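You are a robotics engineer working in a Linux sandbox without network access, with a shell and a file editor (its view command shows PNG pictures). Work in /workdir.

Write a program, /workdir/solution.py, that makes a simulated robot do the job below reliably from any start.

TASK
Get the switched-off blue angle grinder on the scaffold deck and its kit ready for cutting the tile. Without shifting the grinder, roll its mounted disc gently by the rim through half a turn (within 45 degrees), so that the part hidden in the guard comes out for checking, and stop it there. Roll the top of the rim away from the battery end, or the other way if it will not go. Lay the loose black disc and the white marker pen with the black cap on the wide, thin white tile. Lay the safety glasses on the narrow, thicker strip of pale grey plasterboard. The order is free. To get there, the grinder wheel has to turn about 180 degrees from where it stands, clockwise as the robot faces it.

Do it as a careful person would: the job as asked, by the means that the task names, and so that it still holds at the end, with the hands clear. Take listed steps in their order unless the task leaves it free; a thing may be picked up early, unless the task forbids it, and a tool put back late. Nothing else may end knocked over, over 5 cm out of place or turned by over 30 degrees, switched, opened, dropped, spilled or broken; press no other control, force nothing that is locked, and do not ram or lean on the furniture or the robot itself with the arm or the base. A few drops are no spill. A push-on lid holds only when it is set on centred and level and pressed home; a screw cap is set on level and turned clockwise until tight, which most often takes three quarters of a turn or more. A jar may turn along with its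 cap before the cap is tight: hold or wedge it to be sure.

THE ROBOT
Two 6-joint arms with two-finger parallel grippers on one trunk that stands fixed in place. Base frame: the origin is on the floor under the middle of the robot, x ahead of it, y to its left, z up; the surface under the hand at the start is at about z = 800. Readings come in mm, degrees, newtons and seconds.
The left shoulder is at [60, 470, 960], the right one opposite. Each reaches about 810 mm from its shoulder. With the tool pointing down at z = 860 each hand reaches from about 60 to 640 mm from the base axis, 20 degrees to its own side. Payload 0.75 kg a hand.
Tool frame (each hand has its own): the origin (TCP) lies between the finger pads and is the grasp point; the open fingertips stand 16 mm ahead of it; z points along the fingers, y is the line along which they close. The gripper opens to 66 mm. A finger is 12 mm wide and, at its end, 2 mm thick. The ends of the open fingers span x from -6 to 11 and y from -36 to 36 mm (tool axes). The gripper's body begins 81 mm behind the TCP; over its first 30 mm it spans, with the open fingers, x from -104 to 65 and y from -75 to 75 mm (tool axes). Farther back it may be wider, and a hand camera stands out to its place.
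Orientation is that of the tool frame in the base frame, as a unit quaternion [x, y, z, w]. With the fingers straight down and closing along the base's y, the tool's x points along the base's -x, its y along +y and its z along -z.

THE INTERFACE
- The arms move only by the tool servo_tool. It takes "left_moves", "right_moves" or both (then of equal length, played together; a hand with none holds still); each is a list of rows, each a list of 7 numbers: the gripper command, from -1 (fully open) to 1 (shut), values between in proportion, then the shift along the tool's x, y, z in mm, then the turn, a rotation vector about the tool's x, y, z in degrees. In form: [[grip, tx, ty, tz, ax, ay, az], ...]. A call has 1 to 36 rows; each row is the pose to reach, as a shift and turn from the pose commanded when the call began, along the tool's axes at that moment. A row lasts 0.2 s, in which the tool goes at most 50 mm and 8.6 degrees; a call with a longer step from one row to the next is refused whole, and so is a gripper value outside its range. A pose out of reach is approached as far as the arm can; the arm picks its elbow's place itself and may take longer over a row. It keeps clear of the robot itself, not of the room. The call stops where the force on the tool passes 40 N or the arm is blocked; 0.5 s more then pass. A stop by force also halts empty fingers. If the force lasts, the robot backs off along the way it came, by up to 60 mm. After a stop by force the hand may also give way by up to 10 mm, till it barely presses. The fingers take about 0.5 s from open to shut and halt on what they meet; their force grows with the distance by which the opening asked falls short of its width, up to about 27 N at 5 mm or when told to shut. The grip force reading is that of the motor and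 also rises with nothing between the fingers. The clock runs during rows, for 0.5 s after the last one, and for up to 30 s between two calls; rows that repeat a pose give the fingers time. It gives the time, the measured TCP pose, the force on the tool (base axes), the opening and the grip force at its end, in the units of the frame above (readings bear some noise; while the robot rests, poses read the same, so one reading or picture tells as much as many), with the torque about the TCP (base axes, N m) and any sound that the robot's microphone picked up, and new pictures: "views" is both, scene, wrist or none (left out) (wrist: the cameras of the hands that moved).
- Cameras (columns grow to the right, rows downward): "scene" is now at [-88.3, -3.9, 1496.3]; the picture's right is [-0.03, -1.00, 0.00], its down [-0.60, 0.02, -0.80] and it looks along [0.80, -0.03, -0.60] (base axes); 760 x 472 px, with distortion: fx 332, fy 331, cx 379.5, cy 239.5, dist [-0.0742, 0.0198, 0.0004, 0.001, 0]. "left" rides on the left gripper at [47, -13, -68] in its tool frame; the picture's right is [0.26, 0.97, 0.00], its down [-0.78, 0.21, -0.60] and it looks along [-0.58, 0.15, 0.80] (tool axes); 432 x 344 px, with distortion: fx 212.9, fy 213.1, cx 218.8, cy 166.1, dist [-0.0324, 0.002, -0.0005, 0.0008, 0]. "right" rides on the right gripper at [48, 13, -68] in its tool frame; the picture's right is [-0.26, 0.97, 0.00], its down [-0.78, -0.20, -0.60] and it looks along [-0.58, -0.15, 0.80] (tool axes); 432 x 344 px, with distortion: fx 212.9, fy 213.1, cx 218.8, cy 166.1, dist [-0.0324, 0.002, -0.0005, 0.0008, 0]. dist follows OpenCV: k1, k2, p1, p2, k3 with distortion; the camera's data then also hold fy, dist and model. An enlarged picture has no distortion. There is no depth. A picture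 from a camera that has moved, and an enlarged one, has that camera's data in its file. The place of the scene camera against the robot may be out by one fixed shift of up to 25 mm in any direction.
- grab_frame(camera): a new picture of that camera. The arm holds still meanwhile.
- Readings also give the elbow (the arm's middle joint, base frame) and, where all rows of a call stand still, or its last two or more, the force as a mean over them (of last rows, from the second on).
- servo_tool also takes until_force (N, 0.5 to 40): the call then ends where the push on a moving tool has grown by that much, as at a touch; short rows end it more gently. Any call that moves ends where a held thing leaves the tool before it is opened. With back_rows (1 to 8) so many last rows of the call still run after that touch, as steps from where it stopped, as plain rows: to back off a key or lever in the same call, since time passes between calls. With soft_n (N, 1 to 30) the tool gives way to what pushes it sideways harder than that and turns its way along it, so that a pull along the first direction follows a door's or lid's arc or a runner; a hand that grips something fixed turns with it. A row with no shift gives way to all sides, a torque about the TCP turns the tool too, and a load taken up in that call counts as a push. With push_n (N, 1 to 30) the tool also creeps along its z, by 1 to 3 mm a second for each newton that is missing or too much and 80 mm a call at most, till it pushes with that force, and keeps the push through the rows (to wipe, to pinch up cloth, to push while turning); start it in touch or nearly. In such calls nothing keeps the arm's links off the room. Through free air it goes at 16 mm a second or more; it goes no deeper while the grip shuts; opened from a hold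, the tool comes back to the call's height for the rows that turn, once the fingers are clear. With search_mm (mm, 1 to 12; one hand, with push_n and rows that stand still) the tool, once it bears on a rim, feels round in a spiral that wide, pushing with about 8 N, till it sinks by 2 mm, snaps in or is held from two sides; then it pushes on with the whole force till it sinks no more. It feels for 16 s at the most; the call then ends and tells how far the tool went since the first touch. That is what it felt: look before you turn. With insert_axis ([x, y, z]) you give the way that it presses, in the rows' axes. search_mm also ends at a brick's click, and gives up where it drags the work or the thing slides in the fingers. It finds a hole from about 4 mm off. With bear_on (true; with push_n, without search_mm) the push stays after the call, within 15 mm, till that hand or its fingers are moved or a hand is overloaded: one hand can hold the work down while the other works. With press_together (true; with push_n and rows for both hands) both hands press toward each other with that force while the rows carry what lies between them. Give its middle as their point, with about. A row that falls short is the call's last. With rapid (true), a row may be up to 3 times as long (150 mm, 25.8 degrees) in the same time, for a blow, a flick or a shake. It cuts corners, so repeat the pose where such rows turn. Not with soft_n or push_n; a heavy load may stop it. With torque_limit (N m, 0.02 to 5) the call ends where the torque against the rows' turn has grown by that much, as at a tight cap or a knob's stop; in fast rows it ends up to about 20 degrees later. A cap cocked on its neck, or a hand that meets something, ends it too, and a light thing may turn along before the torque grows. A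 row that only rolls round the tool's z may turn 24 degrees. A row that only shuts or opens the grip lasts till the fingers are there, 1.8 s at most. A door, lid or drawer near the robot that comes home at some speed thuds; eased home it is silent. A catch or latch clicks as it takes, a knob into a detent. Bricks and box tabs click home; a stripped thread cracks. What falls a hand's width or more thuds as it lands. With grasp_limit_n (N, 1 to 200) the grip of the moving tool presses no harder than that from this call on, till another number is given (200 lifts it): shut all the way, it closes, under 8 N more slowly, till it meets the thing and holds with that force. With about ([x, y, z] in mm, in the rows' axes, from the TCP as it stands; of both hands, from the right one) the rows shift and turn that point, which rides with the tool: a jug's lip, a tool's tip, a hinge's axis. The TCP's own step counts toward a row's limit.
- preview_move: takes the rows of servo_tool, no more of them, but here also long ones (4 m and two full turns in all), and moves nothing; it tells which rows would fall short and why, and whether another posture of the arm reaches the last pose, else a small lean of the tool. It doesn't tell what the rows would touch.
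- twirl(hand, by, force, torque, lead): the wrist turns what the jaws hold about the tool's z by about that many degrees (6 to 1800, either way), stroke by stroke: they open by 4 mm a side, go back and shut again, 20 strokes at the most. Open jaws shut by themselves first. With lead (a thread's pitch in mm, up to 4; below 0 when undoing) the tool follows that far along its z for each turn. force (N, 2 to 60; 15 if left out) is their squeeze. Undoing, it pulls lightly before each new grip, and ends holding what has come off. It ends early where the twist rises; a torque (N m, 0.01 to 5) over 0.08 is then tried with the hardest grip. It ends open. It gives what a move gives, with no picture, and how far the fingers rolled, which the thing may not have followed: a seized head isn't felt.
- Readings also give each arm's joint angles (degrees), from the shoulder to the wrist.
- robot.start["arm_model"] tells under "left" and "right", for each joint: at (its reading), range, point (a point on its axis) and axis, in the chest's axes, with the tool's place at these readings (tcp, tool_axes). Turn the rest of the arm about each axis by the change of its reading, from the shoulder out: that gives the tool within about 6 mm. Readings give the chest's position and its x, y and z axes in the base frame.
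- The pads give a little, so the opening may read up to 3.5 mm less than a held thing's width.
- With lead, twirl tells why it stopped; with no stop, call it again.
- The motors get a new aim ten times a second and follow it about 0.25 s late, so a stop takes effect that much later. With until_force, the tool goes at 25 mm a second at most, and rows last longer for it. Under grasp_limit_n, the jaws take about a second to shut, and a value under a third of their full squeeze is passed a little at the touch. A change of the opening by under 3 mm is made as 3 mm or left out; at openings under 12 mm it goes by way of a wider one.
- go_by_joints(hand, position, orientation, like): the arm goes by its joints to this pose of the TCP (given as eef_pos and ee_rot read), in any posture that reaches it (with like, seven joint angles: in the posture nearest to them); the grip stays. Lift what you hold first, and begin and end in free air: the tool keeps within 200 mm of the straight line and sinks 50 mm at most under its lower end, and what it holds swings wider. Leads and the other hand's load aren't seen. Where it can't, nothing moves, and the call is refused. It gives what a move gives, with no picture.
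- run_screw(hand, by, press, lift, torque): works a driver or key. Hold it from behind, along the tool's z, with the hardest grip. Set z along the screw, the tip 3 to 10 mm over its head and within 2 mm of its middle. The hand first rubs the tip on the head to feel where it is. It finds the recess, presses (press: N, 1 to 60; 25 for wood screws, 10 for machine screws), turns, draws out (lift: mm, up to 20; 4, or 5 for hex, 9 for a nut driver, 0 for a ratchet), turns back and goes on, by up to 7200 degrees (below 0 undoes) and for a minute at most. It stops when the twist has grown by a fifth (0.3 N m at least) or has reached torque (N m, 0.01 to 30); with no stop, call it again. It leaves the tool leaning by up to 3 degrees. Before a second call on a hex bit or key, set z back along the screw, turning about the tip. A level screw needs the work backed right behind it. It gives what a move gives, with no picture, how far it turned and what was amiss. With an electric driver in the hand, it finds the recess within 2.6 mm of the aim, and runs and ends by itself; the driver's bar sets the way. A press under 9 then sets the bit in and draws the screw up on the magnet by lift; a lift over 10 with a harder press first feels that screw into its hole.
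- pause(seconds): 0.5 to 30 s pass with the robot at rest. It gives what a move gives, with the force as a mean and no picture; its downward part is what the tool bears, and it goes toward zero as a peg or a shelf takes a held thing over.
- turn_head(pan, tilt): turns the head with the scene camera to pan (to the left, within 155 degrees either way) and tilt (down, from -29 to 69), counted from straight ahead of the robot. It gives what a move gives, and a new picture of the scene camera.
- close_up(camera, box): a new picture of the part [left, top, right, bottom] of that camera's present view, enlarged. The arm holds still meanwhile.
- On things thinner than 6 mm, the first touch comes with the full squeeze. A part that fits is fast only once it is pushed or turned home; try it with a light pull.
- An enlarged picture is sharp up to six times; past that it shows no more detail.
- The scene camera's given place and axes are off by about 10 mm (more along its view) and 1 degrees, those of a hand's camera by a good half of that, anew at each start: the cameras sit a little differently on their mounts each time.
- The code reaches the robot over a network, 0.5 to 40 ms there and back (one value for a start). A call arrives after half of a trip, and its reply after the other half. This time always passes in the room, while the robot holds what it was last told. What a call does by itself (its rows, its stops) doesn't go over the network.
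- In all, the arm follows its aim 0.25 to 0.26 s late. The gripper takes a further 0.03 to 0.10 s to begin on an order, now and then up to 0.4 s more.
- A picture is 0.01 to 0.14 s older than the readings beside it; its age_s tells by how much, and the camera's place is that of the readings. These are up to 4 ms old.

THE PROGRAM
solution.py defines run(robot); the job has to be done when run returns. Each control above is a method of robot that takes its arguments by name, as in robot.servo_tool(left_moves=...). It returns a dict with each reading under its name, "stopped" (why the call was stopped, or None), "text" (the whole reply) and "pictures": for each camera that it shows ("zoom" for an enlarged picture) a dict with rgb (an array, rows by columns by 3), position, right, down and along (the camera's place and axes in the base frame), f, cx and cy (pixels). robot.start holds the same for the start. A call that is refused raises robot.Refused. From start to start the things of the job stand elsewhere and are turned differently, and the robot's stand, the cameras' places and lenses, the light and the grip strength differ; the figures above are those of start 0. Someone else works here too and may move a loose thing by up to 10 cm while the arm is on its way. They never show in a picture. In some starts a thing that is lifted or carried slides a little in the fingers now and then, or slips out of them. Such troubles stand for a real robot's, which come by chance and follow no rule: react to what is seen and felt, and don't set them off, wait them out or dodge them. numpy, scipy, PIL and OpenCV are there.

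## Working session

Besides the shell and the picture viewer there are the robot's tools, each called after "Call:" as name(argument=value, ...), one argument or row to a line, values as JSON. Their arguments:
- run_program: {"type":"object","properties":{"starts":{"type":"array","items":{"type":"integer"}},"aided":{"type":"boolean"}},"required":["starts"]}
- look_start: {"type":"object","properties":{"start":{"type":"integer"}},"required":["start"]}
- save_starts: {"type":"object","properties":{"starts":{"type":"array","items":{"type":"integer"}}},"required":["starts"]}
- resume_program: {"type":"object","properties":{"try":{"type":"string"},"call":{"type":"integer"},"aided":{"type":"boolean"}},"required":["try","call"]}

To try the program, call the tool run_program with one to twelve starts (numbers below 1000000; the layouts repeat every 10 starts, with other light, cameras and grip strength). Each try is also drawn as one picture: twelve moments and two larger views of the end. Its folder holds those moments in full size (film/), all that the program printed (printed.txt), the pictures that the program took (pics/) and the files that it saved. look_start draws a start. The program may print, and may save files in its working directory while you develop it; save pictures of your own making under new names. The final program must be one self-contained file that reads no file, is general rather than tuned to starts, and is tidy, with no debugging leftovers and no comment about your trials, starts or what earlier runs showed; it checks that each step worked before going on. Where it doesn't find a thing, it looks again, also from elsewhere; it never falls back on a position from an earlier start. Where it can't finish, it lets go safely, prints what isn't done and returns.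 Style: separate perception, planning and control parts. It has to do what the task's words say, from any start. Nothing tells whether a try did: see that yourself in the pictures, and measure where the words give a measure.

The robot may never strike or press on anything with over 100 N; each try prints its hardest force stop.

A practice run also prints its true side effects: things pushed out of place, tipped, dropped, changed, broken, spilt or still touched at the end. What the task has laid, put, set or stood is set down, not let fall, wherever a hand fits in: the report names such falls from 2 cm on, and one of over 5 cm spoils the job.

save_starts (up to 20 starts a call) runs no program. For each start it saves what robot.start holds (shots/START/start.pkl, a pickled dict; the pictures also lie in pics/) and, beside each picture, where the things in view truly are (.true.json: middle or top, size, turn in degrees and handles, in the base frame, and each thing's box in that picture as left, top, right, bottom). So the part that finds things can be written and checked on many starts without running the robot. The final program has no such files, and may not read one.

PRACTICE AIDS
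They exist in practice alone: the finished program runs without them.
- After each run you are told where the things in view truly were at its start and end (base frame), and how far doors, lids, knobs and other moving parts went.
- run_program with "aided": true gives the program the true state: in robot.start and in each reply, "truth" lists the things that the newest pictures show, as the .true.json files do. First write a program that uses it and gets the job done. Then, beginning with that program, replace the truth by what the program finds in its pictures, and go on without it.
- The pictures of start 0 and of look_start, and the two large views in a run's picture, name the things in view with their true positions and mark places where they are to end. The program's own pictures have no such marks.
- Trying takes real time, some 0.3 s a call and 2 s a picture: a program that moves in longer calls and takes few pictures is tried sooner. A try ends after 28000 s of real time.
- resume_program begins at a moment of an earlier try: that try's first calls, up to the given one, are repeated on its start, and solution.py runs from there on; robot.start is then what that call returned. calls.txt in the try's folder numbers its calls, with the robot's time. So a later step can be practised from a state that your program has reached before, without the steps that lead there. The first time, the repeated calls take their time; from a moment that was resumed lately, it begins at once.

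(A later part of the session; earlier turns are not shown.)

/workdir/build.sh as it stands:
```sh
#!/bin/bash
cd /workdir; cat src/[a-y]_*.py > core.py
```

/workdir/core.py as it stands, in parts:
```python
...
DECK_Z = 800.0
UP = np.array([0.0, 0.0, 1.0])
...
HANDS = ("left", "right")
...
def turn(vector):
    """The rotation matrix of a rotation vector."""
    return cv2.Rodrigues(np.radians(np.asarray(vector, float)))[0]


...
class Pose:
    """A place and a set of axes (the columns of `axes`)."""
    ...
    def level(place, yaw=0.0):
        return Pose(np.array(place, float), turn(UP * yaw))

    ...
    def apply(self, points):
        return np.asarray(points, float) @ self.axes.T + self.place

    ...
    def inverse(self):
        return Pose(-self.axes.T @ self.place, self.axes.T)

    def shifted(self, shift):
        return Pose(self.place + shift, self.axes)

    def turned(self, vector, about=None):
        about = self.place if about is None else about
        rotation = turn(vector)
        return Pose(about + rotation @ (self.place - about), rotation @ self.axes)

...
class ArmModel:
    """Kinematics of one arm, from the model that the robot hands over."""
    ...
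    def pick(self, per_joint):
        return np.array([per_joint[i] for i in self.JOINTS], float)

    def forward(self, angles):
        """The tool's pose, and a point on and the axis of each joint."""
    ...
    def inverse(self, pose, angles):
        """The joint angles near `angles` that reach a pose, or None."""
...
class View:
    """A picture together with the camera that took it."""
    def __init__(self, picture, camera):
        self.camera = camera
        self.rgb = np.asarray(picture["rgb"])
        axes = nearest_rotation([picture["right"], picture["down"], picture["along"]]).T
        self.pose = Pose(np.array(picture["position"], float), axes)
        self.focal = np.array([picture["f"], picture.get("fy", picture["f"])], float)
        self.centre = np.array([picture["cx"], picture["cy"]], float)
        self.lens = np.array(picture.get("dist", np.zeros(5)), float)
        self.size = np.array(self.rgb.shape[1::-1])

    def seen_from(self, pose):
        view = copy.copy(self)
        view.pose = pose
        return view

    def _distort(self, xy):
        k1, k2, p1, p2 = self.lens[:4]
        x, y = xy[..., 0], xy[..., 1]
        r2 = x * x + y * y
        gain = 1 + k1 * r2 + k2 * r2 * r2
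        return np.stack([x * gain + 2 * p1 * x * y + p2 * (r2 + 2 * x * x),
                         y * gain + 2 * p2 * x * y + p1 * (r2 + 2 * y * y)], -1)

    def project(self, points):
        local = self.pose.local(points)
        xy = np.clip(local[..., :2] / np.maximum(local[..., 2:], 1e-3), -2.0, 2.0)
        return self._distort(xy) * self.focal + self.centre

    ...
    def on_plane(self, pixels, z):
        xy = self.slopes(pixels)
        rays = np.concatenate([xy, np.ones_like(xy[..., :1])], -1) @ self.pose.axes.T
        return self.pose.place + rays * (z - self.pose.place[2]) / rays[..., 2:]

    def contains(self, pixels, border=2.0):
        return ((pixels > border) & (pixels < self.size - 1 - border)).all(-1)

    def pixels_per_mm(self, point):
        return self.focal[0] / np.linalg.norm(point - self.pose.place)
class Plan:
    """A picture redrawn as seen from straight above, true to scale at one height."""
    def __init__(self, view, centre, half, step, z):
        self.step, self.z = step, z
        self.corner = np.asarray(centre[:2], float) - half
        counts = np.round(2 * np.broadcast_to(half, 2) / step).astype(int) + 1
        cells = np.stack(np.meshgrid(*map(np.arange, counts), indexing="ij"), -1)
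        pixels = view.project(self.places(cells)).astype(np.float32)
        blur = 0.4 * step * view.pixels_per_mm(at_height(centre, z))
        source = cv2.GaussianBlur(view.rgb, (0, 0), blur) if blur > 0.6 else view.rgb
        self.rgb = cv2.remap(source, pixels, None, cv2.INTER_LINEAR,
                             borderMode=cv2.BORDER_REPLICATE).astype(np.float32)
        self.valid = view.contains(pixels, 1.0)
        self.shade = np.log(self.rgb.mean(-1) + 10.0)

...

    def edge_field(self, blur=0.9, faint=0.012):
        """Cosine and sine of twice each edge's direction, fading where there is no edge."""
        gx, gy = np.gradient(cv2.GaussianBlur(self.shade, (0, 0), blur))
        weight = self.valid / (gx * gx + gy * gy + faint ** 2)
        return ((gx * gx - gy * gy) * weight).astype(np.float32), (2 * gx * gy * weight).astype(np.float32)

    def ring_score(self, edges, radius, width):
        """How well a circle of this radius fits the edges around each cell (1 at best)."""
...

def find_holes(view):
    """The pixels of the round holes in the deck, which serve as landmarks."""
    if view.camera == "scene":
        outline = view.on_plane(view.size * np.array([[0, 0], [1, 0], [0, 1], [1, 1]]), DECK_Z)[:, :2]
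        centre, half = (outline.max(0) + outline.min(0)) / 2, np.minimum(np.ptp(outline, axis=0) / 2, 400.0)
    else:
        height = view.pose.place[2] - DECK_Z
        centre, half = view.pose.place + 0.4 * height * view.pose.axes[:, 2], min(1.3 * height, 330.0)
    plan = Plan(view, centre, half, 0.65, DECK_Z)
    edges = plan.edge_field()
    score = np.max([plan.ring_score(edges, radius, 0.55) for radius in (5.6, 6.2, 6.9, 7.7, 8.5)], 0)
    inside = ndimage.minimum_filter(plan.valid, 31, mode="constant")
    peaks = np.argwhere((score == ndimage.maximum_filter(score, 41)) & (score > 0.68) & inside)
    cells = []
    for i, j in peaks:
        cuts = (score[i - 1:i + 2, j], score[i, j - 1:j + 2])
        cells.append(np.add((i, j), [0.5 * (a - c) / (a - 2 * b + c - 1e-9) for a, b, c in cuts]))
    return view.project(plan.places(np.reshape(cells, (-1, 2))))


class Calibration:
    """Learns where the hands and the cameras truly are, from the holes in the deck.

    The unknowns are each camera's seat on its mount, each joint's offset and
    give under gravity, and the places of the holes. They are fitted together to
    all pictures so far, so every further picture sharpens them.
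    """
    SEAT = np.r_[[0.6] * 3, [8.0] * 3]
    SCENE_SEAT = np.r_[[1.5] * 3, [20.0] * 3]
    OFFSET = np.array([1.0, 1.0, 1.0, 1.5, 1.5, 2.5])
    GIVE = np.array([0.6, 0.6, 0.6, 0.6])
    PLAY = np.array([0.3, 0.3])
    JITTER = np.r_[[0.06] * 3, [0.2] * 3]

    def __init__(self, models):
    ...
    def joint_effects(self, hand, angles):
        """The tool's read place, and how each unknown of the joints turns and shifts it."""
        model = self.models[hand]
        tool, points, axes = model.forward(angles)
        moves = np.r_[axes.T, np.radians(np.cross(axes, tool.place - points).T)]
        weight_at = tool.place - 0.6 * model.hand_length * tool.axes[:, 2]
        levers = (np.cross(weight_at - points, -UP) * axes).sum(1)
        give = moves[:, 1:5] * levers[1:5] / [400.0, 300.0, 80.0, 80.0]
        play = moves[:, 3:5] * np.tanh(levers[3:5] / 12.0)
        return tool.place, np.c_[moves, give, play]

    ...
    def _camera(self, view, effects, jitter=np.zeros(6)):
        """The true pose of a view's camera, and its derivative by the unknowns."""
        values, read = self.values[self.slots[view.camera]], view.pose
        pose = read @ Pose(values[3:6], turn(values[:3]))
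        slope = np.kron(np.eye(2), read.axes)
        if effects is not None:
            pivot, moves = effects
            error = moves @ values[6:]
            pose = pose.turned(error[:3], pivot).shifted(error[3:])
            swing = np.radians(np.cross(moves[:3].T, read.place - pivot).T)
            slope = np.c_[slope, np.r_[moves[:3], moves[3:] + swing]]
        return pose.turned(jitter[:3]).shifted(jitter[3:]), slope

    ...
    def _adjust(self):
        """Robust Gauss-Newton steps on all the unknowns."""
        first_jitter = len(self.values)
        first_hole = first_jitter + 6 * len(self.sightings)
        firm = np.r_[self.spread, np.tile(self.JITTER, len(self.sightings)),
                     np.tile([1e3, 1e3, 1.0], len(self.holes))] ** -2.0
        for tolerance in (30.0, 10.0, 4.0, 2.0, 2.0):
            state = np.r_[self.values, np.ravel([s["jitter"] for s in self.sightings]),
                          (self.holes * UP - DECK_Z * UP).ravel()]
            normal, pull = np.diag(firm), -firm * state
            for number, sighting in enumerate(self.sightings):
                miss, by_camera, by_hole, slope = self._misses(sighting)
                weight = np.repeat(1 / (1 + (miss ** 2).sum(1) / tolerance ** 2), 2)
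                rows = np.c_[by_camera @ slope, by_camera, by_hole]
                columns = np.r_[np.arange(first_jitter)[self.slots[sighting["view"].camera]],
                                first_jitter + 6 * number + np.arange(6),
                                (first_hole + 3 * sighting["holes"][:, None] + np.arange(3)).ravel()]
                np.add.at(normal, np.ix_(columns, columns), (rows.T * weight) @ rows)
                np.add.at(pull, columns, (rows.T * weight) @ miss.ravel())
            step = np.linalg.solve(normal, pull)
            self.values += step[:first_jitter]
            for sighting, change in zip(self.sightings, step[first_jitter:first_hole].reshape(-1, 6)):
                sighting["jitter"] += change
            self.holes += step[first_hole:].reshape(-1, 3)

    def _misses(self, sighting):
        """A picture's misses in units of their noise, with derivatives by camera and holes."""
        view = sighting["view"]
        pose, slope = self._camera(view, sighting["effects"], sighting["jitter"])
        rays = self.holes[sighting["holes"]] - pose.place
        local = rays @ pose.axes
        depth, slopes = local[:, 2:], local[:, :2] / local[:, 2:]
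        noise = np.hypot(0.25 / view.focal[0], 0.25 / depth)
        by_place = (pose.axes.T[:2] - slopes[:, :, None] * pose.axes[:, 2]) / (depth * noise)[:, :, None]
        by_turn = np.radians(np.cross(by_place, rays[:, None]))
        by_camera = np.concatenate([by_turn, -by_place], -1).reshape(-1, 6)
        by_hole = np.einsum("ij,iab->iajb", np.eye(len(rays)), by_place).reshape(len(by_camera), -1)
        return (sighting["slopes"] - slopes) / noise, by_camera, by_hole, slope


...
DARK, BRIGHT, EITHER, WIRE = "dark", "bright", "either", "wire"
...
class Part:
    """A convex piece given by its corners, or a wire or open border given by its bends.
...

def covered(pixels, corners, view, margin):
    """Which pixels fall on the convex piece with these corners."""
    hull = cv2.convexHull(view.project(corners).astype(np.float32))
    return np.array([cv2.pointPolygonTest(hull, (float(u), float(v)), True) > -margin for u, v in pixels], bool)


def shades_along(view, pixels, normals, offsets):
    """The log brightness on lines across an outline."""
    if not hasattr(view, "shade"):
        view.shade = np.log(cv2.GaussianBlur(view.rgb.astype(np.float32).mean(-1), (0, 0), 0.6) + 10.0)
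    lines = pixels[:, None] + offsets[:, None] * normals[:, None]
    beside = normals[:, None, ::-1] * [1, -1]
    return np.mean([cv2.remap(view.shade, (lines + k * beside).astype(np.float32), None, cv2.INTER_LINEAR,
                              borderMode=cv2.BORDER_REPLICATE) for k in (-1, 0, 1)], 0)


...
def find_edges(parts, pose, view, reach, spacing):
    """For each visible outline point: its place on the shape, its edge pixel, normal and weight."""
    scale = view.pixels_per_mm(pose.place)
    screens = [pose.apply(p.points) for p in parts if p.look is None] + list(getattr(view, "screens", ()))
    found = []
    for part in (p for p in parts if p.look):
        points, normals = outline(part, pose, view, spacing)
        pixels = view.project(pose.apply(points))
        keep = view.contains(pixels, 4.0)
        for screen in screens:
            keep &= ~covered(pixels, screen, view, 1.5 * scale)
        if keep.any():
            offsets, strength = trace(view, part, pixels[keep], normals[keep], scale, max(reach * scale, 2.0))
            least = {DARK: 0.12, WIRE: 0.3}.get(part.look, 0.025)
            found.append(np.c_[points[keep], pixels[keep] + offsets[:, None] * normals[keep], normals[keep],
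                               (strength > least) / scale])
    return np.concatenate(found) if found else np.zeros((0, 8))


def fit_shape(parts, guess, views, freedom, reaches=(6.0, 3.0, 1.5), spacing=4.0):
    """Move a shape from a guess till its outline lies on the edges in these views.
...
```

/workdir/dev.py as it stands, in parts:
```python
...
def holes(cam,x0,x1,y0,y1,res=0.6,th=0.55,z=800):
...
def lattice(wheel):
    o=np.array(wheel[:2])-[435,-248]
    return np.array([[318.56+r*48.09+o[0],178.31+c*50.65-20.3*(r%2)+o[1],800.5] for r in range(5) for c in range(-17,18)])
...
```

```bash
cd /workdir; python3 - <<'E'
s=open('src/b_camera.py').read()
i=s.index('def find_holes(view):')
s=s[:i]
s=s.replace('''        self.size = np.array(self.rgb.shape[1::-1])

    def seen_from(self, pose):
        view = copy.copy(self)
        view.pose = pose
        return view
''','''        self.size = np.array(self.rgb.shape[1::-1])
        self.screens = []

    def seen_from(self, pose, screens=()):
        """The same picture with another camera pose; `screens` are convex things in the way."""
        view = copy.copy(self)
        view.pose, view.screens = pose, list(screens)
        return view

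    def clear(self, screens=(), margin=0.0):
        """A mask of the pixels that nothing known hides."""
        mask = np.ones(self.rgb.shape[:2], np.uint8)
        for corners in [*self.screens, *screens]:
            hull = np.round(cv2.convexHull(self.project(corners).astype(np.float32))).astype(np.int32)
            cv2.fillConvexPoly(mask, hull, 0)
            cv2.polylines(mask, [hull], True, 0, 1 + 2 * int(margin))
        mask[[0, 1, -2, -1]] = mask[:, [0, 1, -2, -1]] = 0
        return mask
''')
s=s.replace('''    def contains(self, pixels, border=2.0):
        return ((pixels > border) & (pixels < self.size - 1 - border)).all(-1)

''','''    def footprint(self):
        """Middle and half size of the part of the deck that the picture shows well."""
        if self.camera == "scene":
            corners = self.on_plane(self.size * np.array([[0, 0], [1, 0], [0, 1], [1, 1]]), DECK_Z)[:, :2]
            return (corners.max(0) + corners.min(0)) / 2, np.minimum(np.ptp(corners, axis=0) / 2, 400.0)
        height = self.pose.place[2] - DECK_Z
        return (self.pose.place + 0.4 * height * self.pose.axes[:, 2])[:2], min(1.3 * height, 330.0)

''')
s=s.replace("self.valid = view.contains(pixels, 1.0)","self.valid = cv2.remap(view.clear(margin=3), pixels, None, cv2.INTER_NEAREST) > 0")
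s=s.replace('''    def edge_field(self''','''    def pattern(self):
        """Brightness and warmth of colour, each against its surroundings."""
        warmth = 2.0 * np.log((self.rgb[..., 0] + 10.0) / (self.rgb[..., 2] + 10.0))
        weight = self.valid.astype(np.float32)
        near = [cv2.GaussianBlur(layer * weight, (0, 0), 40.0 / self.step) for layer in (1, self.shade, warmth)]
        layers = [layer - mean / (near[0] + 1e-6) for layer, mean in zip((self.shade, warmth), near[1:])]
        return np.clip(np.dstack(layers), -0.5, 0.5) * weight[..., None]

    def edge_field(self''')
open('src/b_camera.py','w').write(s)

s=open('src/c_fit.py').read()
i=s.index('def covered(');j=s.index('def shades_along')
s=s[:i]+s[j:]
s=s.replace('''    screens = [pose.apply(p.points) for p in parts if p.look is None] + list(getattr(view, "screens", ()))
''','''    clear = view.clear([pose.apply(p.points) for p in parts if p.look is None], 2.0 * scale)
''')
s=s.replace('''        keep = view.contains(pixels, 4.0)
        for screen in screens:
            keep &= ~covered(pixels, screen, view, 1.5 * scale)
''','''        keep = ndimage.map_coordinates(clear, pixels.T[::-1], order=0) > 0
''')
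open('src/c_fit.py','w').write(s)
E
cat > src/d_calib.py <<'E'
# =============================================================================
# Perception: where the hands and the cameras truly are
# =============================================================================

HOLE_Z = DECK_Z + 2.4
OPEN_WIDTH = 66.0
FINGER_END = np.array([4.0, 0.0, 16.0])
FINGER_OUTLINE = np.array([[14.2, 12.7, -10.4], [9.0, 0.2, 16.2], [-1.2, 0.1, 15.9], [-12.1, 3.1, -14.4]])
FINGER_HULL = np.array([[10, 0, 17], [-2, 0, 17], [20, 24, -30], [24, 0, -30],
                        [-27, 0, -52], [-22, 36, -52], [10, 40, -45]], float)


def both_fingers(points, width):
    """Points of the finger on the tool's +y side, and their mirror image, at this opening."""
    first = points + [0.0, width / 2, 0.0]
    return [first, (first * [1, -1, 1])[::-1]]


def find_holes(view):
    """The pixels of the round holes in the deck, which serve as landmarks."""
    plan = Plan(view, *view.footprint(), 0.65, HOLE_Z)
    edges = plan.edge_field()
    score = np.max([plan.ring_score(edges, radius, 0.55) for radius in (5.6, 6.2, 6.9, 7.7, 8.5)], 0)
    inside = ndimage.minimum_filter(plan.valid, 27, mode="constant")
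    peaks = np.argwhere((score == ndimage.maximum_filter(score, 41)) & (score > 0.66) & inside)
    cells = []
    for i, j in peaks:
        cuts = (score[i - 1:i + 2, j], score[i, j - 1:j + 2])
        cells.append(np.add((i, j), [0.5 * (a - c) / (a - 2 * b + c - 1e-9) for a, b, c in cuts]))
    return view.project(plan.places(np.reshape(cells, (-1, 2))))


def lay_over(places, known, first_shift):
    """The slight warp that lays these places on known ones, grown from a first shift."""
    tree = cKDTree(known)
    middle = places.mean(0)
    terms = np.c_[places - middle, np.ones(len(places))]
    stiff = np.diag([60.0, 60.0, 0.01]) ** 2
    warp = np.array([[0.0, 0.0], [0.0, 0.0], first_shift])
    for reach in (12.0, 12.0, 8.0, 6.0):
        gaps, nearest = tree.query(places + terms @ warp)
        rows = terms[gaps < reach]
        warp = np.linalg.solve(rows.T @ rows + stiff, rows.T @ (known[nearest] - places)[gaps < reach])
    return lambda xy: xy + (xy - middle) @ warp[:2] + warp[2]


def likeness(view, warp, references):
    """How much a view, laid on the deck by this warp, looks like other views (up to 1)."""
    plan = Plan(view, *view.footprint(), 3.0, DECK_Z)
    places = warp(plan.places(np.argwhere(plan.valid))[:, :2])
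    own, other = [], []
    for reference in references:
        cells = reference.cells(places).T
        shown = ndimage.map_coordinates(reference.valid, cells, order=0)
        own.append(plan.pattern()[plan.valid][shown])
        other.append(reference.pattern()[tuple(np.round(cells[:, shown]).astype(int))])
    own, other = np.concatenate(own).ravel(), np.concatenate(other).ravel()
    return own @ other / (np.linalg.norm(own) * np.linalg.norm(other) + 1e-9)


@dataclass
class Sighting:
    """The holes that one picture shows."""
    view: View
    effects: tuple
    slopes: np.ndarray
    holes: np.ndarray
    jitter: np.ndarray = field(default_factory=lambda: np.zeros(6))


class Calibration:
    """Learns where the hands and the cameras truly are, from the holes in the deck.

    The unknowns are each camera's seat on its mount, each joint's offset and
    give under gravity, and the places of the holes. They are fitted together to
    all pictures so far, so every further picture sharpens them.
    """
    HAND_SEAT = np.r_[[0.6] * 3, [8.0] * 3]
    SCENE_SEAT = np.r_[[1.5] * 3, [20.0] * 3]
    JOINTS = np.r_[1.0, 1.0, 1.0, 1.5, 1.5, 2.5, [0.5] * 4, [0.25] * 2]
    JITTER = np.r_[[0.06] * 3, [0.2] * 3]

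    def __init__(self, models, mounts):
        self.models, self.mounts = models, mounts
        arm = np.r_[self.HAND_SEAT, self.JOINTS]
        self.spread = np.r_[self.SCENE_SEAT, arm, arm]
        numbers = np.split(np.arange(len(self.spread)), [6, 6 + len(arm)])
        self.slots = dict(zip(("scene", *HANDS), numbers))
        self.values = np.zeros(len(self.spread))
        self.holes = np.zeros((0, 3))
        self.sightings = []
        self.finger_ends = {}

    def joint_effects(self, hand, angles):
        """The tool's read place, and how each unknown of the joints turns and shifts it."""
        model = self.models[hand]
        tool, points, axes = model.forward(angles)
        moves = np.r_[axes.T, np.radians(np.cross(axes, tool.place - points).T)]
        weight_at = tool.place - 0.6 * model.hand_length * tool.axes[:, 2]
        levers = (np.cross(weight_at - points, -UP) * axes).sum(1)
        give = moves[:, 1:5] * levers[1:5] / [400.0, 300.0, 80.0, 80.0]
        play = moves[:, 3:5] * np.tanh(levers[3:5] / 12.0)
        return tool.place, np.c_[moves, give, play]

    def tool_error(self, hand, angles):
        """The turn and the shift from the tool's read pose to its true one."""
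        error = self.joint_effects(hand, angles)[1] @ self.values[self.slots[hand]][6:]
        return error[:3], error[3:]

    def seat(self, camera):
        values = self.values[self.slots[camera]]
        return Pose(values[3:6], turn(values[:3]))

    def corrected(self, view, angles=None, width=OPEN_WIDTH):
        """A view with its camera where it truly was."""
        effects = None if angles is None else self.joint_effects(view.camera, angles)
        return self._placed(view, self._camera(view, effects)[0], width)

    def learn(self, view, angles=None, width=OPEN_WIDTH, references=()):
        """Take in a picture's holes, and return the view with its camera where it truly was.

        The holes form a regular pattern, so a camera's first picture needs
        `references`, plans of the deck that tell which hole is which.
        """
        seen = self.corrected(view, angles, width)
        pixels = find_holes(seen)
        if len(pixels) < 3:
            return seen
        effects = None if angles is None else self.joint_effects(view.camera, angles)
        numbers = self._match(seen, seen.on_plane(pixels, HOLE_Z)[:, :2], references)
        sighting = Sighting(view, effects, view.slopes(pixels), numbers)
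        self.sightings.append(sighting)
        self._adjust()
        return self._placed(view, self._camera(view, effects, sighting.jitter)[0], width)

    def learn_fingers(self, hand, views):
        """Pin a hand camera's seat to the open fingers, which stand still in all its pictures."""
        mount = self.mounts[hand] @ self.seat(hand)
        view = views[0].seen_from(mount)
        view.rgb = np.median([v.rgb for v in views], 0).astype(np.uint8)
        parts = [Part(points - FINGER_END, DARK, border=True) for points in both_fingers(FINGER_OUTLINE, OPEN_WIDTH)]
        fit = fit_shape(parts, Pose.level(FINGER_END), [view], np.r_[[0.2] * 3, [6.0] * 3],
                        (8.0, 5.0, 3.0, 1.5, 1.0), spacing=1.5)
        if fit.support > 0.8:
            self.finger_ends[hand] = mount.local(fit.pose.place)
            self._adjust()
        return fit

    def _placed(self, view, pose, width):
        if view.camera == "scene":
            return view.seen_from(pose)
        tool = pose @ (self.mounts[view.camera] @ self.seat(view.camera)).inverse()
        return view.seen_from(pose, [tool.apply(hull) for hull in both_fingers(FINGER_HULL, width)])

    def _camera(self, view, effects, jitter=np.zeros(6)):
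        """The true pose of a view's camera, and its derivative by the unknowns."""
        read = view.pose
        pose = read @ self.seat(view.camera)
        slope = np.kron(np.eye(2), read.axes)
        if effects is not None:
            pivot, moves = effects
            error = moves @ self.values[self.slots[view.camera]][6:]
            pose = pose.turned(error[:3], pivot).shifted(error[3:])
            swing = np.radians(np.cross(moves[:3].T, read.place - pivot).T)
            slope = np.c_[slope, np.r_[moves[:3], moves[3:] + swing]]
        return pose.turned(jitter[:3]).shifted(jitter[3:]), slope

    def _match(self, view, places, references):
        """The number of the known hole at each of these places; the rest become new holes."""
        numbers = np.full(len(places), -1)
        known = self.holes[:, :2]
        if len(known):
            tree = cKDTree(known)
            if references:
                central = places[np.argsort(np.linalg.norm(places - places.mean(0), axis=1))[:2]]
                shifts = [known[n] - p for p in central for n in tree.query_ball_point(p, 80.0)]
            else:
                gaps, nearest = tree.query(places)
                shifts = list((known[nearest] - places)[gaps < 22.0][:8])
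            warps = [lay_over(places, known, shift) for shift in [np.zeros(2), *shifts]]
            merit = np.array([(tree.query(warp(places))[0] < 4.0).mean() for warp in warps])
            if references:
                merit = 0.3 * merit + [likeness(view, warp, references) for warp in warps]
                self.debug = sorted({(round(m, 2), *np.round((w(places) - places).mean(0) / 5) * 5) for m, w in zip(merit, warps)})[::-1]
            places = warps[np.argmax(merit)](places)
            gaps, nearest = tree.query(places)
            numbers = np.where(gaps < 14.0, nearest, -1)
        new = numbers < 0
        numbers[new] = len(self.holes) + np.arange(new.sum())
        self.holes = np.r_[self.holes, np.c_[places[new], np.full(new.sum(), HOLE_Z)]]
        return numbers

    def _adjust(self):
        """Robust Gauss-Newton steps on all the unknowns."""
        first_jitter = len(self.values)
        first_hole = first_jitter + 6 * len(self.sightings)
        firm = np.r_[self.spread, np.tile(self.JITTER, len(self.sightings)),
                     np.tile([1e3, 1e3, 1.0], len(self.holes))] ** -2.0
        for round_number, tolerance in enumerate((10.0, 10.0, 4.0, 2.0, 2.0)):
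            state = np.r_[self.values, np.ravel([s.jitter for s in self.sightings]),
                          ((self.holes - HOLE_Z) * UP).ravel()]
            normal, pull = np.diag(firm), -firm * state
            for number, sighting in enumerate(self.sightings):
                miss, by_camera, by_hole, slope = self._hole_misses(sighting)
                fresh = round_number == 0 and sighting is self.sightings[-1]
                weight = np.repeat(1 / (1 + (miss ** 2).sum(1) / (300.0 if fresh else tolerance) ** 2), 2)
                rows = np.c_[by_camera @ slope, by_camera, by_hole]
                columns = np.r_[self.slots[sighting.view.camera], first_jitter + 6 * number + np.arange(6),
                                (first_hole + 3 * sighting.holes[:, None] + np.arange(3)).ravel()]
                np.add.at(normal, np.ix_(columns, columns), (rows.T * weight) @ rows)
                np.add.at(pull, columns, (rows.T * weight) @ miss.ravel())
            for hand in self.finger_ends:
                miss, rows = self._finger_miss(hand)
                columns = self.slots[hand][:6]
                normal[np.ix_(columns, columns)] += rows.T @ rows
                pull[columns] += rows.T @ miss
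            step = np.linalg.solve(normal, pull)
            self.values += step[:first_jitter]
            for sighting, change in zip(self.sightings, step[first_jitter:first_hole].reshape(-1, 6)):
                sighting.jitter += change
            self.holes += step[first_hole:].reshape(-1, 3)

    def _finger_miss(self, hand):
        """How far the fingers' end is seen from where the seat puts it, with the derivative."""
        noise = 0.2
        seen = self.finger_ends[hand]
        miss = self.mounts[hand].local(FINGER_END) - self.seat(hand).apply(seen)
        return miss / noise, np.c_[np.radians(np.cross(np.eye(3), seen).T), np.eye(3)] / noise

    def _hole_misses(self, sighting):
        """A picture's misses in units of their noise, with derivatives by camera and holes."""
        pose, slope = self._camera(sighting.view, sighting.effects, sighting.jitter)
        rays = self.holes[sighting.holes] - pose.place
        local = rays @ pose.axes
        depth, slopes = local[:, 2:], local[:, :2] / local[:, 2:]
        noise = np.hypot(0.25 / sighting.view.focal[0], 0.3 / depth)
        by_place = (pose.axes.T[:2] - slopes[:, :, None] * pose.axes[:, 2]) / (depth * noise)[:, :, None]
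        by_turn = np.radians(np.cross(by_place, rays[:, None]))
        by_camera = np.concatenate([by_turn, -by_place], -1).reshape(-1, 6)
        by_hole = np.einsum("ij,iab->iajb", np.eye(len(rays)), by_place).reshape(len(by_camera), -1)
        return (sighting.slopes - slopes) / noise, by_camera, by_hole, slope


E
./build.sh
cat > t4.py <<'E'
from core import *
import pickle,sys,time
from dev import lattice
np.set_printoptions(suppress=True,precision=2,linewidth=170)
L=pickle.load(open(sys.argv[1]+'/log.pkl','rb')); NP=int(sys.argv[2])
start={'arm_model':L['model'],'chest position':[0,0,960],'chest axes':np.eye(3)}
M={h:ArmModel(start,h) for h in HANDS}
s0=pickle.load(open('shots/%s/start.pkl'%sys.argv[1].split('start')[1],'rb'))
mounts={h:Pose(np.array(s0[h+'_eef_pos']),Rotation.from_quat(s0[h+'_ee_rot']).as_matrix()).inverse()@View(s0['pictures'][h],h).pose for h in HANDS}
C=Calibration(M,mounts); t=time.time()
Z=[View(e['pic'],'scene') for e in L['log'] if e['tag']=='zoom']
for z in Z: C.learn(z)
for h in ('right','left'):
    E=[e for e in L['log'] if e.get('hand')==h and not e['tag'].startswith('grip')][:NP]
    for k,e in enumerate(E):
        refs=[Plan(v,*v.footprint(),3.0,DECK_Z) for v in map(C.corrected,Z)] if k==0 else ()
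        v=C.learn(View(e['pic'],h),M[h].pick(e['read'][h+'_joint angles']),references=refs)
        if k==0: print([tuple(map(float,d)) for d in C.debug[:4]])
        if k==5:
            f=C.learn_fingers(h,[View(e['pic'],h) for e in E[:6]]); print('fingers',f.support,f.pose.place-FINGER_END)
    x=C.values[C.slots[h]]
    print(h,'seat',x[:6],'off',x[6:12],'give',x[12:],'holes',len(C.holes),round(time.time()-t))
print('scene',C.values[:6])
print(' '.join('%d/%.1f'%(len(s.holes),np.median(np.hypot(*C._hole_misses(s)[0].T))) for s in C.sightings))
lat=lattice(L['T']['grinder wheel']['centre']); tree=cKDTree(lat[:,:2])
n=np.bincount(np.concatenate([s.holes for s in C.sightings]))
H=C.holes[n>=3]; d,i=tree.query(H[:,:2]); ok=d<20; e=H[ok]-lat[i[ok]]
A=np.c_[np.ones(ok.sum()),(H[ok,:2]-[430,0])/100]; co=np.linalg.lstsq(A,e,rcond=None)[0]
print('mean',co[0],'d/dx',co[1],'d/dy',co[2],'res',(e-A@co).std(0),'far z',H[~ok,2].round(1))
pickle.dump(C,open(sys.argv[1]+'/cal.pkl','wb'))
E
export OMP_NUM_THREADS=1; (python3 t4.py runs/006_start4 30; python3 t4.py runs/005_start4 30) > tmp/o4.txt & python3 t4.py runs/005_start0 30; python3 t4.py runs/005_start1 30;  wait; cat tmp/o4.txt
```

```text
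[(0.49, 30.0, -30.0), (0.15, 30.0, 20.0), (0.15, -20.0, -60.0), (0.13, 80.0, 0.0)]
fingers 0.11224489795918367 [0.72 7.28 1.86]
right seat [-0.33 -0.17 -0.01  1.69  0.55 16.43] off [ 0.69 -0.23  0.07 -0.91  0.23  2.  ] give [ 0.01 -0.04 -0.01  0.19  0.03  0.  ] holes 136 10
[(0.77, -15.0, 15.0), (0.48, -10.0, -35.0), (0.38, -15.0, 65.0), (0.25, -60.0, -10.0)]
fingers 0.29591836734693877 [ 1.55 -5.98 -2.34]
left seat [ 0.08  0.49  0.27 -0.25 -3.89 -2.67] off [ 0.23 -0.75  0.26 -1.6   0.89  1.57] give [ 0.37 -0.01  0.38 -0.16 -0.01  0.1 ] holes 151 20
scene [ -0.59   0.4    0.83 -13.54   1.84  29.2 ]
40/0.4 25/0.6 40/0.5 50/0.4 22/0.9 17/1.4 14/0.7 13/1.4 10/1.2 4/1.4 4/1.0 18/0.7 6/0.4 8/0.5 14/1.2 6/2.0 10/1.4 10/0.9 5/0.7 7/0.2 10/1.0 8/1.9 6/1.3 25/0.9 24/0.8 21/0.2 33/1.1 34/0.8 26/0.9 21/1.2 12/0.5 10/2.1 11/0.9 25/0.7 15/0.5 9/0.6 30/0.8 22/0.7 18/0.9 8/1.3 6/2.7 6/1.4 3/2.0 8/1.8 30/1.0 20/1.0 17/0.6
mean [-2.8   1.26  1.92] d/dx [-0.33  0.1   0.57] d/dy [-0.46 -0.27  0.  ] res [0.68 0.94 0.61] far z [800.6 801.2 801.3 801.5 802.3 800.4 801.1 801.2 800.9 801.2 801.9 801.  800.7]
[(0.52, 45.0, -25.0), (0.14, -10.0, -5.0), (0.12, 45.0, 25.0), (0.07, -10.0, -55.0)]
fingers 0.12244897959183673 [ 4.63  6.54 10.03]
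right seat [ 0.12  0.11  0.13  5.05  4.09 10.26] off [-0.04 -0.7   0.11 -0.17 -0.66  0.71] give [ 0.4  -0.17  0.06  0.07  0.08  0.04] holes 114 10
[(0.73, -25.0, -5.0), (0.71, -20.0, -5.0), (0.42, -20.0, -55.0), (0.36, -20.0, 45.0)]
fingers 0.25510204081632654 [ 0.55 -6.4   0.55]
left seat [ 0.2   0.74  0.47  0.53 -4.32 -7.71] off [-2.11 -1.21  0.33  3.73  2.61  1.  ] give [ 0.15  0.62 -0.41  0.1   0.25 -0.03] holes 147 20
scene [-0.26 -1.44  0.05 -2.37 18.24 -3.01]
23/0.6 17/0.5 24/0.4 30/0.5 18/0.9 18/1.2 12/1.2 14/1.1 12/1.2 8/0.9 10/0.8 14/0.6 8/1.6 4/0.5 15/1.1 8/2.5 12/1.4 8/1.7 7/0.6 4/0.9 16/1.3 7/1.3 7/1.4 25/0.8 19/0.9 22/0.3 26/0.7 23/1.0 14/0.8 17/1.0 10/1.0 12/1.1 9/0.9 23/0.8 11/0.8 4/0.7 22/0.8 17/0.9 22/0.9 11/1.1 3/1.1 5/0.9 6/1.0 7/2.2 11/1.5 31/0.7 21/1.5 18/1.0
mean [-5.14  4.28  2.16] d/dx [0.21 1.69 0.69] d/dy [-1.77 -0.27  0.08] res [1.88 0.48 0.57] far z [800.6 800.6 801.1 801.3 799.9 800.9 801.2 801.4 800.9 801.5 801.6 802.2]
[(0.53, 35.0, -5.0), (0.12, 35.0, -60.0), (0.11, 35.0, -65.0), (0.09, 0.0, 0.0)]
fingers 0.0 [0. 0. 0.]
right seat [-0.37  0.41 -0.   -4.08  1.09 13.65] off [ 0.04  0.01  0.42  1.56 -0.71 -4.21] give [-0.35 -0.1   0.19  0.12 -0.06 -0.05] holes 83 9
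[(0.87, -10.0, 10.0), (0.31, -10.0, -40.0), (0.18, 0.0, 5.0), (0.17, -60.0, -10.0)]
fingers 0.42857142857142855 [ 10.73   1.21 -39.69]
left seat [ 0.33  0.22  0.05  0.56  5.17 -8.8 ] off [-0.56 -0.47  0.37  0.73  0.36  1.22] give [-0.13  0.32  0.09  0.36  0.04 -0.08] holes 101 16
scene [-0.09 -0.4   0.55  7.26 13.56 23.79]
21/0.3 16/0.6 20/0.5 27/0.3 18/0.6 17/1.1 15/1.3 13/1.2 9/0.6 6/1.5 9/0.8 21/0.6 8/1.3 7/0.8 15/0.8 8/1.2 12/0.6 16/1.2 13/0.9 5/0.4 12/1.1 11/1.0 14/1.5 10/1.7 24/1.3 26/1.0 15/0.8 18/1.2 10/1.2 11/2.4 12/2.0 16/0.6 9/0.6 5/0.9 21/1.0 21/0.8 17/1.0 14/0.9 10/0.8 8/2.1 7/2.9 12/3.0 13/2.0 10/1.9
mean [-3.61  1.45  2.21] d/dx [-0.47  0.06  0.62] d/dy [-0.24 -0.64 -0.01] res [1.06 1.45 0.6 ] far z [801.5 800.2 800.8 800.2 800.  800.4 801.2 800.8 802.  801.8 800.3 803.3 801.6]
[(0.52, 35.0, -5.0), (0.12, 35.0, -60.0), (0.09, 0.0, 0.0), (0.07, -15.0, 10.0)]
fingers 0.11224489795918367 [ 3.38 -8.3  -6.97]
right seat [-0.29  0.36 -0.01 -3.82  0.66 14.84] off [ 0.14 -0.7   0.59  1.43 -0.84 -4.28] give [ 0.01  0.03  0.07 -0.06  0.05  0.04] holes 105 9
[(0.85, -15.0, 15.0), (0.3, -10.0, -35.0), (0.16, -60.0, -10.0), (0.11, 35.0, -70.0)]
fingers 0.42857142857142855 [ 10.81   0.91 -39.53]
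left seat [ 0.32  0.35  0.17 -0.22  5.11 -9.03] off [-0.56 -1.1   0.46  0.64  0.07  1.31] give [ 0.27  0.47  0.11 -0.36  0.02  0.11] holes 143 19
scene [ 0.04 -0.45  0.56  8.32 14.72 22.47]
21/0.7 16/0.7 20/0.5 27/0.5 20/1.5 17/1.3 15/0.8 12/0.9 9/0.5 7/1.1 9/0.8 17/0.7 8/0.9 6/0.7 17/0.8 8/0.6 13/0.9 5/0.2 6/0.6 5/0.7 9/0.6 4/0.8 5/0.7 25/1.1 20/0.8 20/0.8 26/1.0 26/0.9 16/1.1 17/1.4 10/1.2 12/2.9 12/1.8 16/0.9 9/0.9 5/1.1 20/1.5 19/0.6 17/0.9 8/1.8 3/0.7 3/0.7 8/2.2 4/3.0 7/0.8 27/0.7 16/1.3 18/0.2
mean [-2.84  1.37  2.25] d/dx [-0.46  0.1   0.38] d/dy [-0.27 -0.49  0.  ] res [0.99 0.51 0.53] far z [801.5 800.3 800.8 802.5 799.6 800.4 801.  800.9 800.7 801.9 802.3 801.1 803.1 801.5 801.4 802.5]
```

```bash
cd /workdir; python3 - <<'E'
s=open('src/d_calib.py').read()
s=s.replace("FINGER_OUTLINE = np.array([[14.2, 12.7, -10.4], [9.0, 0.2, 16.2], [-1.2, 0.1, 15.9], [-12.1, 3.1, -14.4]])","FINGER_OUTLINE = np.array([[-12.1, 3.1, -14.4], [-1.2, 0.1, 15.9], [9.0, 0.2, 16.2], [14.2, 12.7, -10.4]])")
s=s.replace('''        firm = np.r_[self.spread, np.tile(self.JITTER, len(self.sightings)),
                     np.tile([1e3, 1e3, 1.0], len(self.holes))] ** -2.0
''','')
s=s.replace('''            state = np.r_[self.values, np.ravel([s.jitter for s in self.sightings]),
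                          ((self.holes - HOLE_Z) * UP).ravel()]
''','''            rise = (self.holes - HOLE_Z) * UP
            state = np.r_[self.values, np.ravel([s.jitter for s in self.sightings]), rise.ravel()]
            firm = np.r_[self.spread, np.tile(self.JITTER, len(self.sightings)),
                         np.hypot([1e3, 1e3, 0.7], 1.5 * rise).ravel()] ** -2.0
''')
open('src/d_calib.py','w').write(s)
E
./build.sh; cat >> t4.py <<'E'
for r in range(5):
    m=ok&(np.abs(lat[i,0]-lat[0,0]-48.09*r)<1); print(r,H[m,2][np.argsort(H[m,1])].round(1)-800)
E
export OMP_NUM_THREADS=1; (python3 t4.py runs/006_start4 30; python3 t4.py runs/005_start4 30) > tmp/o4.txt & python3 t4.py runs/005_start0 30 | grep -v '/0\.'; python3 t4.py runs/005_start1 30| grep -v '/0\.';  wait; cat tmp/o4.txt | grep -v '/0\.'
```

```text
[(0.49, 30.0, -30.0), (0.15, 30.0, 20.0), (0.15, -20.0, -60.0), (0.13, 80.0, 0.0)]
fingers 0.9897959183673469 [ 0.68 -0.92 -5.63]
right seat [-0.39 -0.76  0.77  2.52  1.36 15.16] off [ 1.53  0.01  0.22 -0.76  0.24  0.98] give [-0.04 -0.09 -0.21  0.04  0.05 -0.01] holes 134 11
[(0.78, -30.0, 20.0), (0.48, -25.0, -30.0), (0.37, -30.0, 70.0), (0.25, -75.0, -5.0)]
fingers 1.0 [ 0.73  0.73 -1.28]
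left seat [ 0.15  0.41  0.19  0.19 -2.52 -4.05] off [ 0.27 -0.12 -0.02 -1.58  1.05  1.56] give [ 0.18 -0.04  0.22 -0.23 -0.03  0.05] holes 149 21
scene [ -0.82   0.38   0.87 -12.83  -1.2   29.64]
mean [-3.37  1.14  3.1 ] d/dx [-0.41 -0.02 -0.61] d/dy [-0.36 -0.38 -0.11] res [0.86 1.   5.88] far z [799.  799.  798.9 794.2 802.3 799.2 799.6 799.7 799.3 798.5 800.3 799.4 799. ]
0 [2.3 2.4 1.1 2.1 2.2 2.7 3.4 2.  2.4 2.2 2.1 2.2 2.2 2.3 2.4]
1 [ 3.9  2.1  2.7  3.1  3.7  4.5 56.5  2.3  2.7  6.   1.8  2.6  2.6  1.9  2.2  2.   2.2  2.8  2.3]
2 [2.1 2.6 2.4 1.9 2.5 2.1 4.2 4.4 2.7 3.4 2.5 4.7 1.9 2.3 2.4 2.4 2.2 2.2 3.7 4.3 2.2]
3 [2.4 2.4 2.2 2.2 3.6 2.6 3.7 4.7 4.  2.1 1.4 2.7 6.6]
4 [2.5 2.5 2.4 2.4 3.8 3.2 3.1 2.9 3.  2.6 2.6 2.5 2.6 2.7 2.8 2.7]
[(0.52, 45.0, -25.0), (0.14, -10.0, -5.0), (0.12, 45.0, 25.0), (0.07, -10.0, -55.0)]
fingers 1.0 [-0.73 -1.25 -2.91]
right seat [ 0.03 -0.61  1.05  6.1   5.02  8.68] off [ 1.56 -0.16  0.11 -0.04 -0.61 -0.49] give [ 0.23 -0.23 -0.1  -0.05  0.05 -0.  ] holes 115 9
[(0.73, -50.0, 5.0), (0.42, -45.0, -45.0), (0.35, -50.0, 55.0), (0.17, 5.0, -70.0)]
fingers 1.0 [ 0.43  0.76 -0.9 ]
left seat [ 0.19  0.63  0.63  0.57 -3.39 -8.9 ] off [-2.13 -0.9   0.26  3.77  2.71  1.17] give [ 0.11  0.52 -0.54 -0.01  0.21 -0.06] holes 148 18
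scene [-0.47 -1.47  0.09 -1.82 15.24 -2.87]
mean [-5.28  4.29  2.4 ] d/dx [0.13 1.62 0.77] d/dy [-1.77 -0.32  0.14] res [1.91 0.51 1.07] far z [799.  799.3 799.2 799.6 799.1 799.8 800.1 801.2 800.2 800.6 800.4 802.3]
0 [ 2.6  2.3  2.7  3.9  2.1 -1.8]
1 [2.3 1.3 2.6 2.4 1.3 2.4 2.  2.7 2.7 2.7 3.9]
2 [2.6 2.2 2.3 2.2 3.8 3.3 1.7 4.1 2.8 3.5 2.6 3.  3.5 3.9 4.2]
3 [2.3 2.5 2.4 2.1 2.5 2.2 3.8 5.2 6.1 2.8 2.3 4.3 4.4 4.5 3.3 3.9 5.8]
4 [2.4 2.6 2.3 2.3 2.4 0.6 2.1 2.7 3.  3.4 3.3 3.3 3.2 2.6 3.7 5.1 4.8]
[(0.53, 35.0, -5.0), (0.12, 35.0, -60.0), (0.11, 35.0, -65.0), (0.09, 0.0, 0.0)]
fingers 1.0 [ 2.15  1.53 -0.25]
right seat [-0.16  1.25 -0.77 -5.78  2.3  13.95] off [-0.78  0.06  0.36  1.78 -0.5  -3.11] give [-0.3   0.07  0.2   0.12 -0.02 -0.05] holes 82 9
[(0.86, -5.0, 0.0), (0.31, -5.0, -50.0), (0.16, -50.0, -20.0), (0.07, -50.0, 30.0)]
fingers 1.0 [-0.2   0.74  3.78]
left seat [  0.31   0.24   0.06   0.5    6.09 -10.12] off [-0.55 -0.16  0.29  0.84  0.45  1.22] give [-0.07  0.21 -0.14  0.1   0.01 -0.06] holes 102 18
scene [-0.47 -0.46  0.6   8.33  8.79 24.69]
mean [-4.41  1.48  2.16] d/dx [-0.57  0.03  0.01] d/dy [-0.15 -0.75 -0.01] res [1.07 1.46 1.03] far z [798.8 797.3 797.  797.9 797.3 797.6 798.2 797.5 799.5 799.4 798.2 807.6 799.5]
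0 [0.6 1.9 2.2 2.7 1.8 1.9 2.  2.5 2. ]
1 [1.9 4.4 4.7 6.3 2.4 2.1 2.3 2.3 2.3 2.6 2.5]
2 [2.4 2.3 4.  2.3 2.6 3.1 5.4 2.4 2.7 2.5 2.5 2.9]
3 [2.5 2.3 2.9 2.6 5.1 2.5 3.9 2.5 1.1 3.2 5.7 3.1 0.8 2.2 2.5]
4 [2.7 1.8 2.9 2.2 2.3 2.  2.3 2.2 2.1 2.6 2.2 2.1 2.3 2.3]
[(0.52, 35.0, -5.0), (0.12, 35.0, -60.0), (0.09, 0.0, 0.0), (0.07, -15.0, 10.0)]
fingers 1.0 [ 1.75  1.67 -1.04]
right seat [-0.16  1.36 -1.   -5.78  2.29 14.  ] off [-1.1  -0.2   0.32  1.53 -0.65 -2.9 ] give [-0.12  0.12 -0.01 -0.03  0.04 -0.01] holes 105 8
[(0.84, 0.0, 0.0), (0.31, 5.0, -50.0), (0.14, -45.0, -20.0), (0.13, -45.0, -65.0)]
fingers 1.0 [0.15 0.29 4.85]
left seat [  0.25   0.24   0.15   0.3    5.79 -10.25] off [-0.56 -0.34  0.27  0.77  0.36  1.3 ] give [ 0.02  0.32 -0.22 -0.43  0.04  0.08] holes 143 17
scene [-0.36 -0.45  0.56  8.42  9.57 23.36]
mean [-3.5   1.39  2.28] d/dx [-0.63  0.05 -0.34] d/dy [-0.29 -0.59  0.02] res [0.98 0.65 0.96] far z [799.2 798.4 797.3 802.4 797.9 798.2 798.6 798.4 798.2 800.1 801.2 798.  810.6 798.8 799.9 802.3 801.9]
0 [2.2 3.5 6.2]
1 [3.4 1.8 5.6 2.2 1.8 2.2 2.4 2.3 2.6 2.9 2.7 2.9]
2 [2.4 2.1 2.4 3.  1.7 3.7 2.8 4.8 4.1 2.6 0.3 2.5 2.7 2.4 3.3 2.9 4.3]
3 [2.6 2.7 1.9 2.4 2.2 2.6 5.1 3.  2.6 3.4 5.5 3.2 1.7 2.1 2.5]
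4 [2.8 2.6 2.4 2.3 1.9 2.5 2.3 2.4 2.7 2.2 2.2 2.2 2.4 2.3 2.7 2.8]
```

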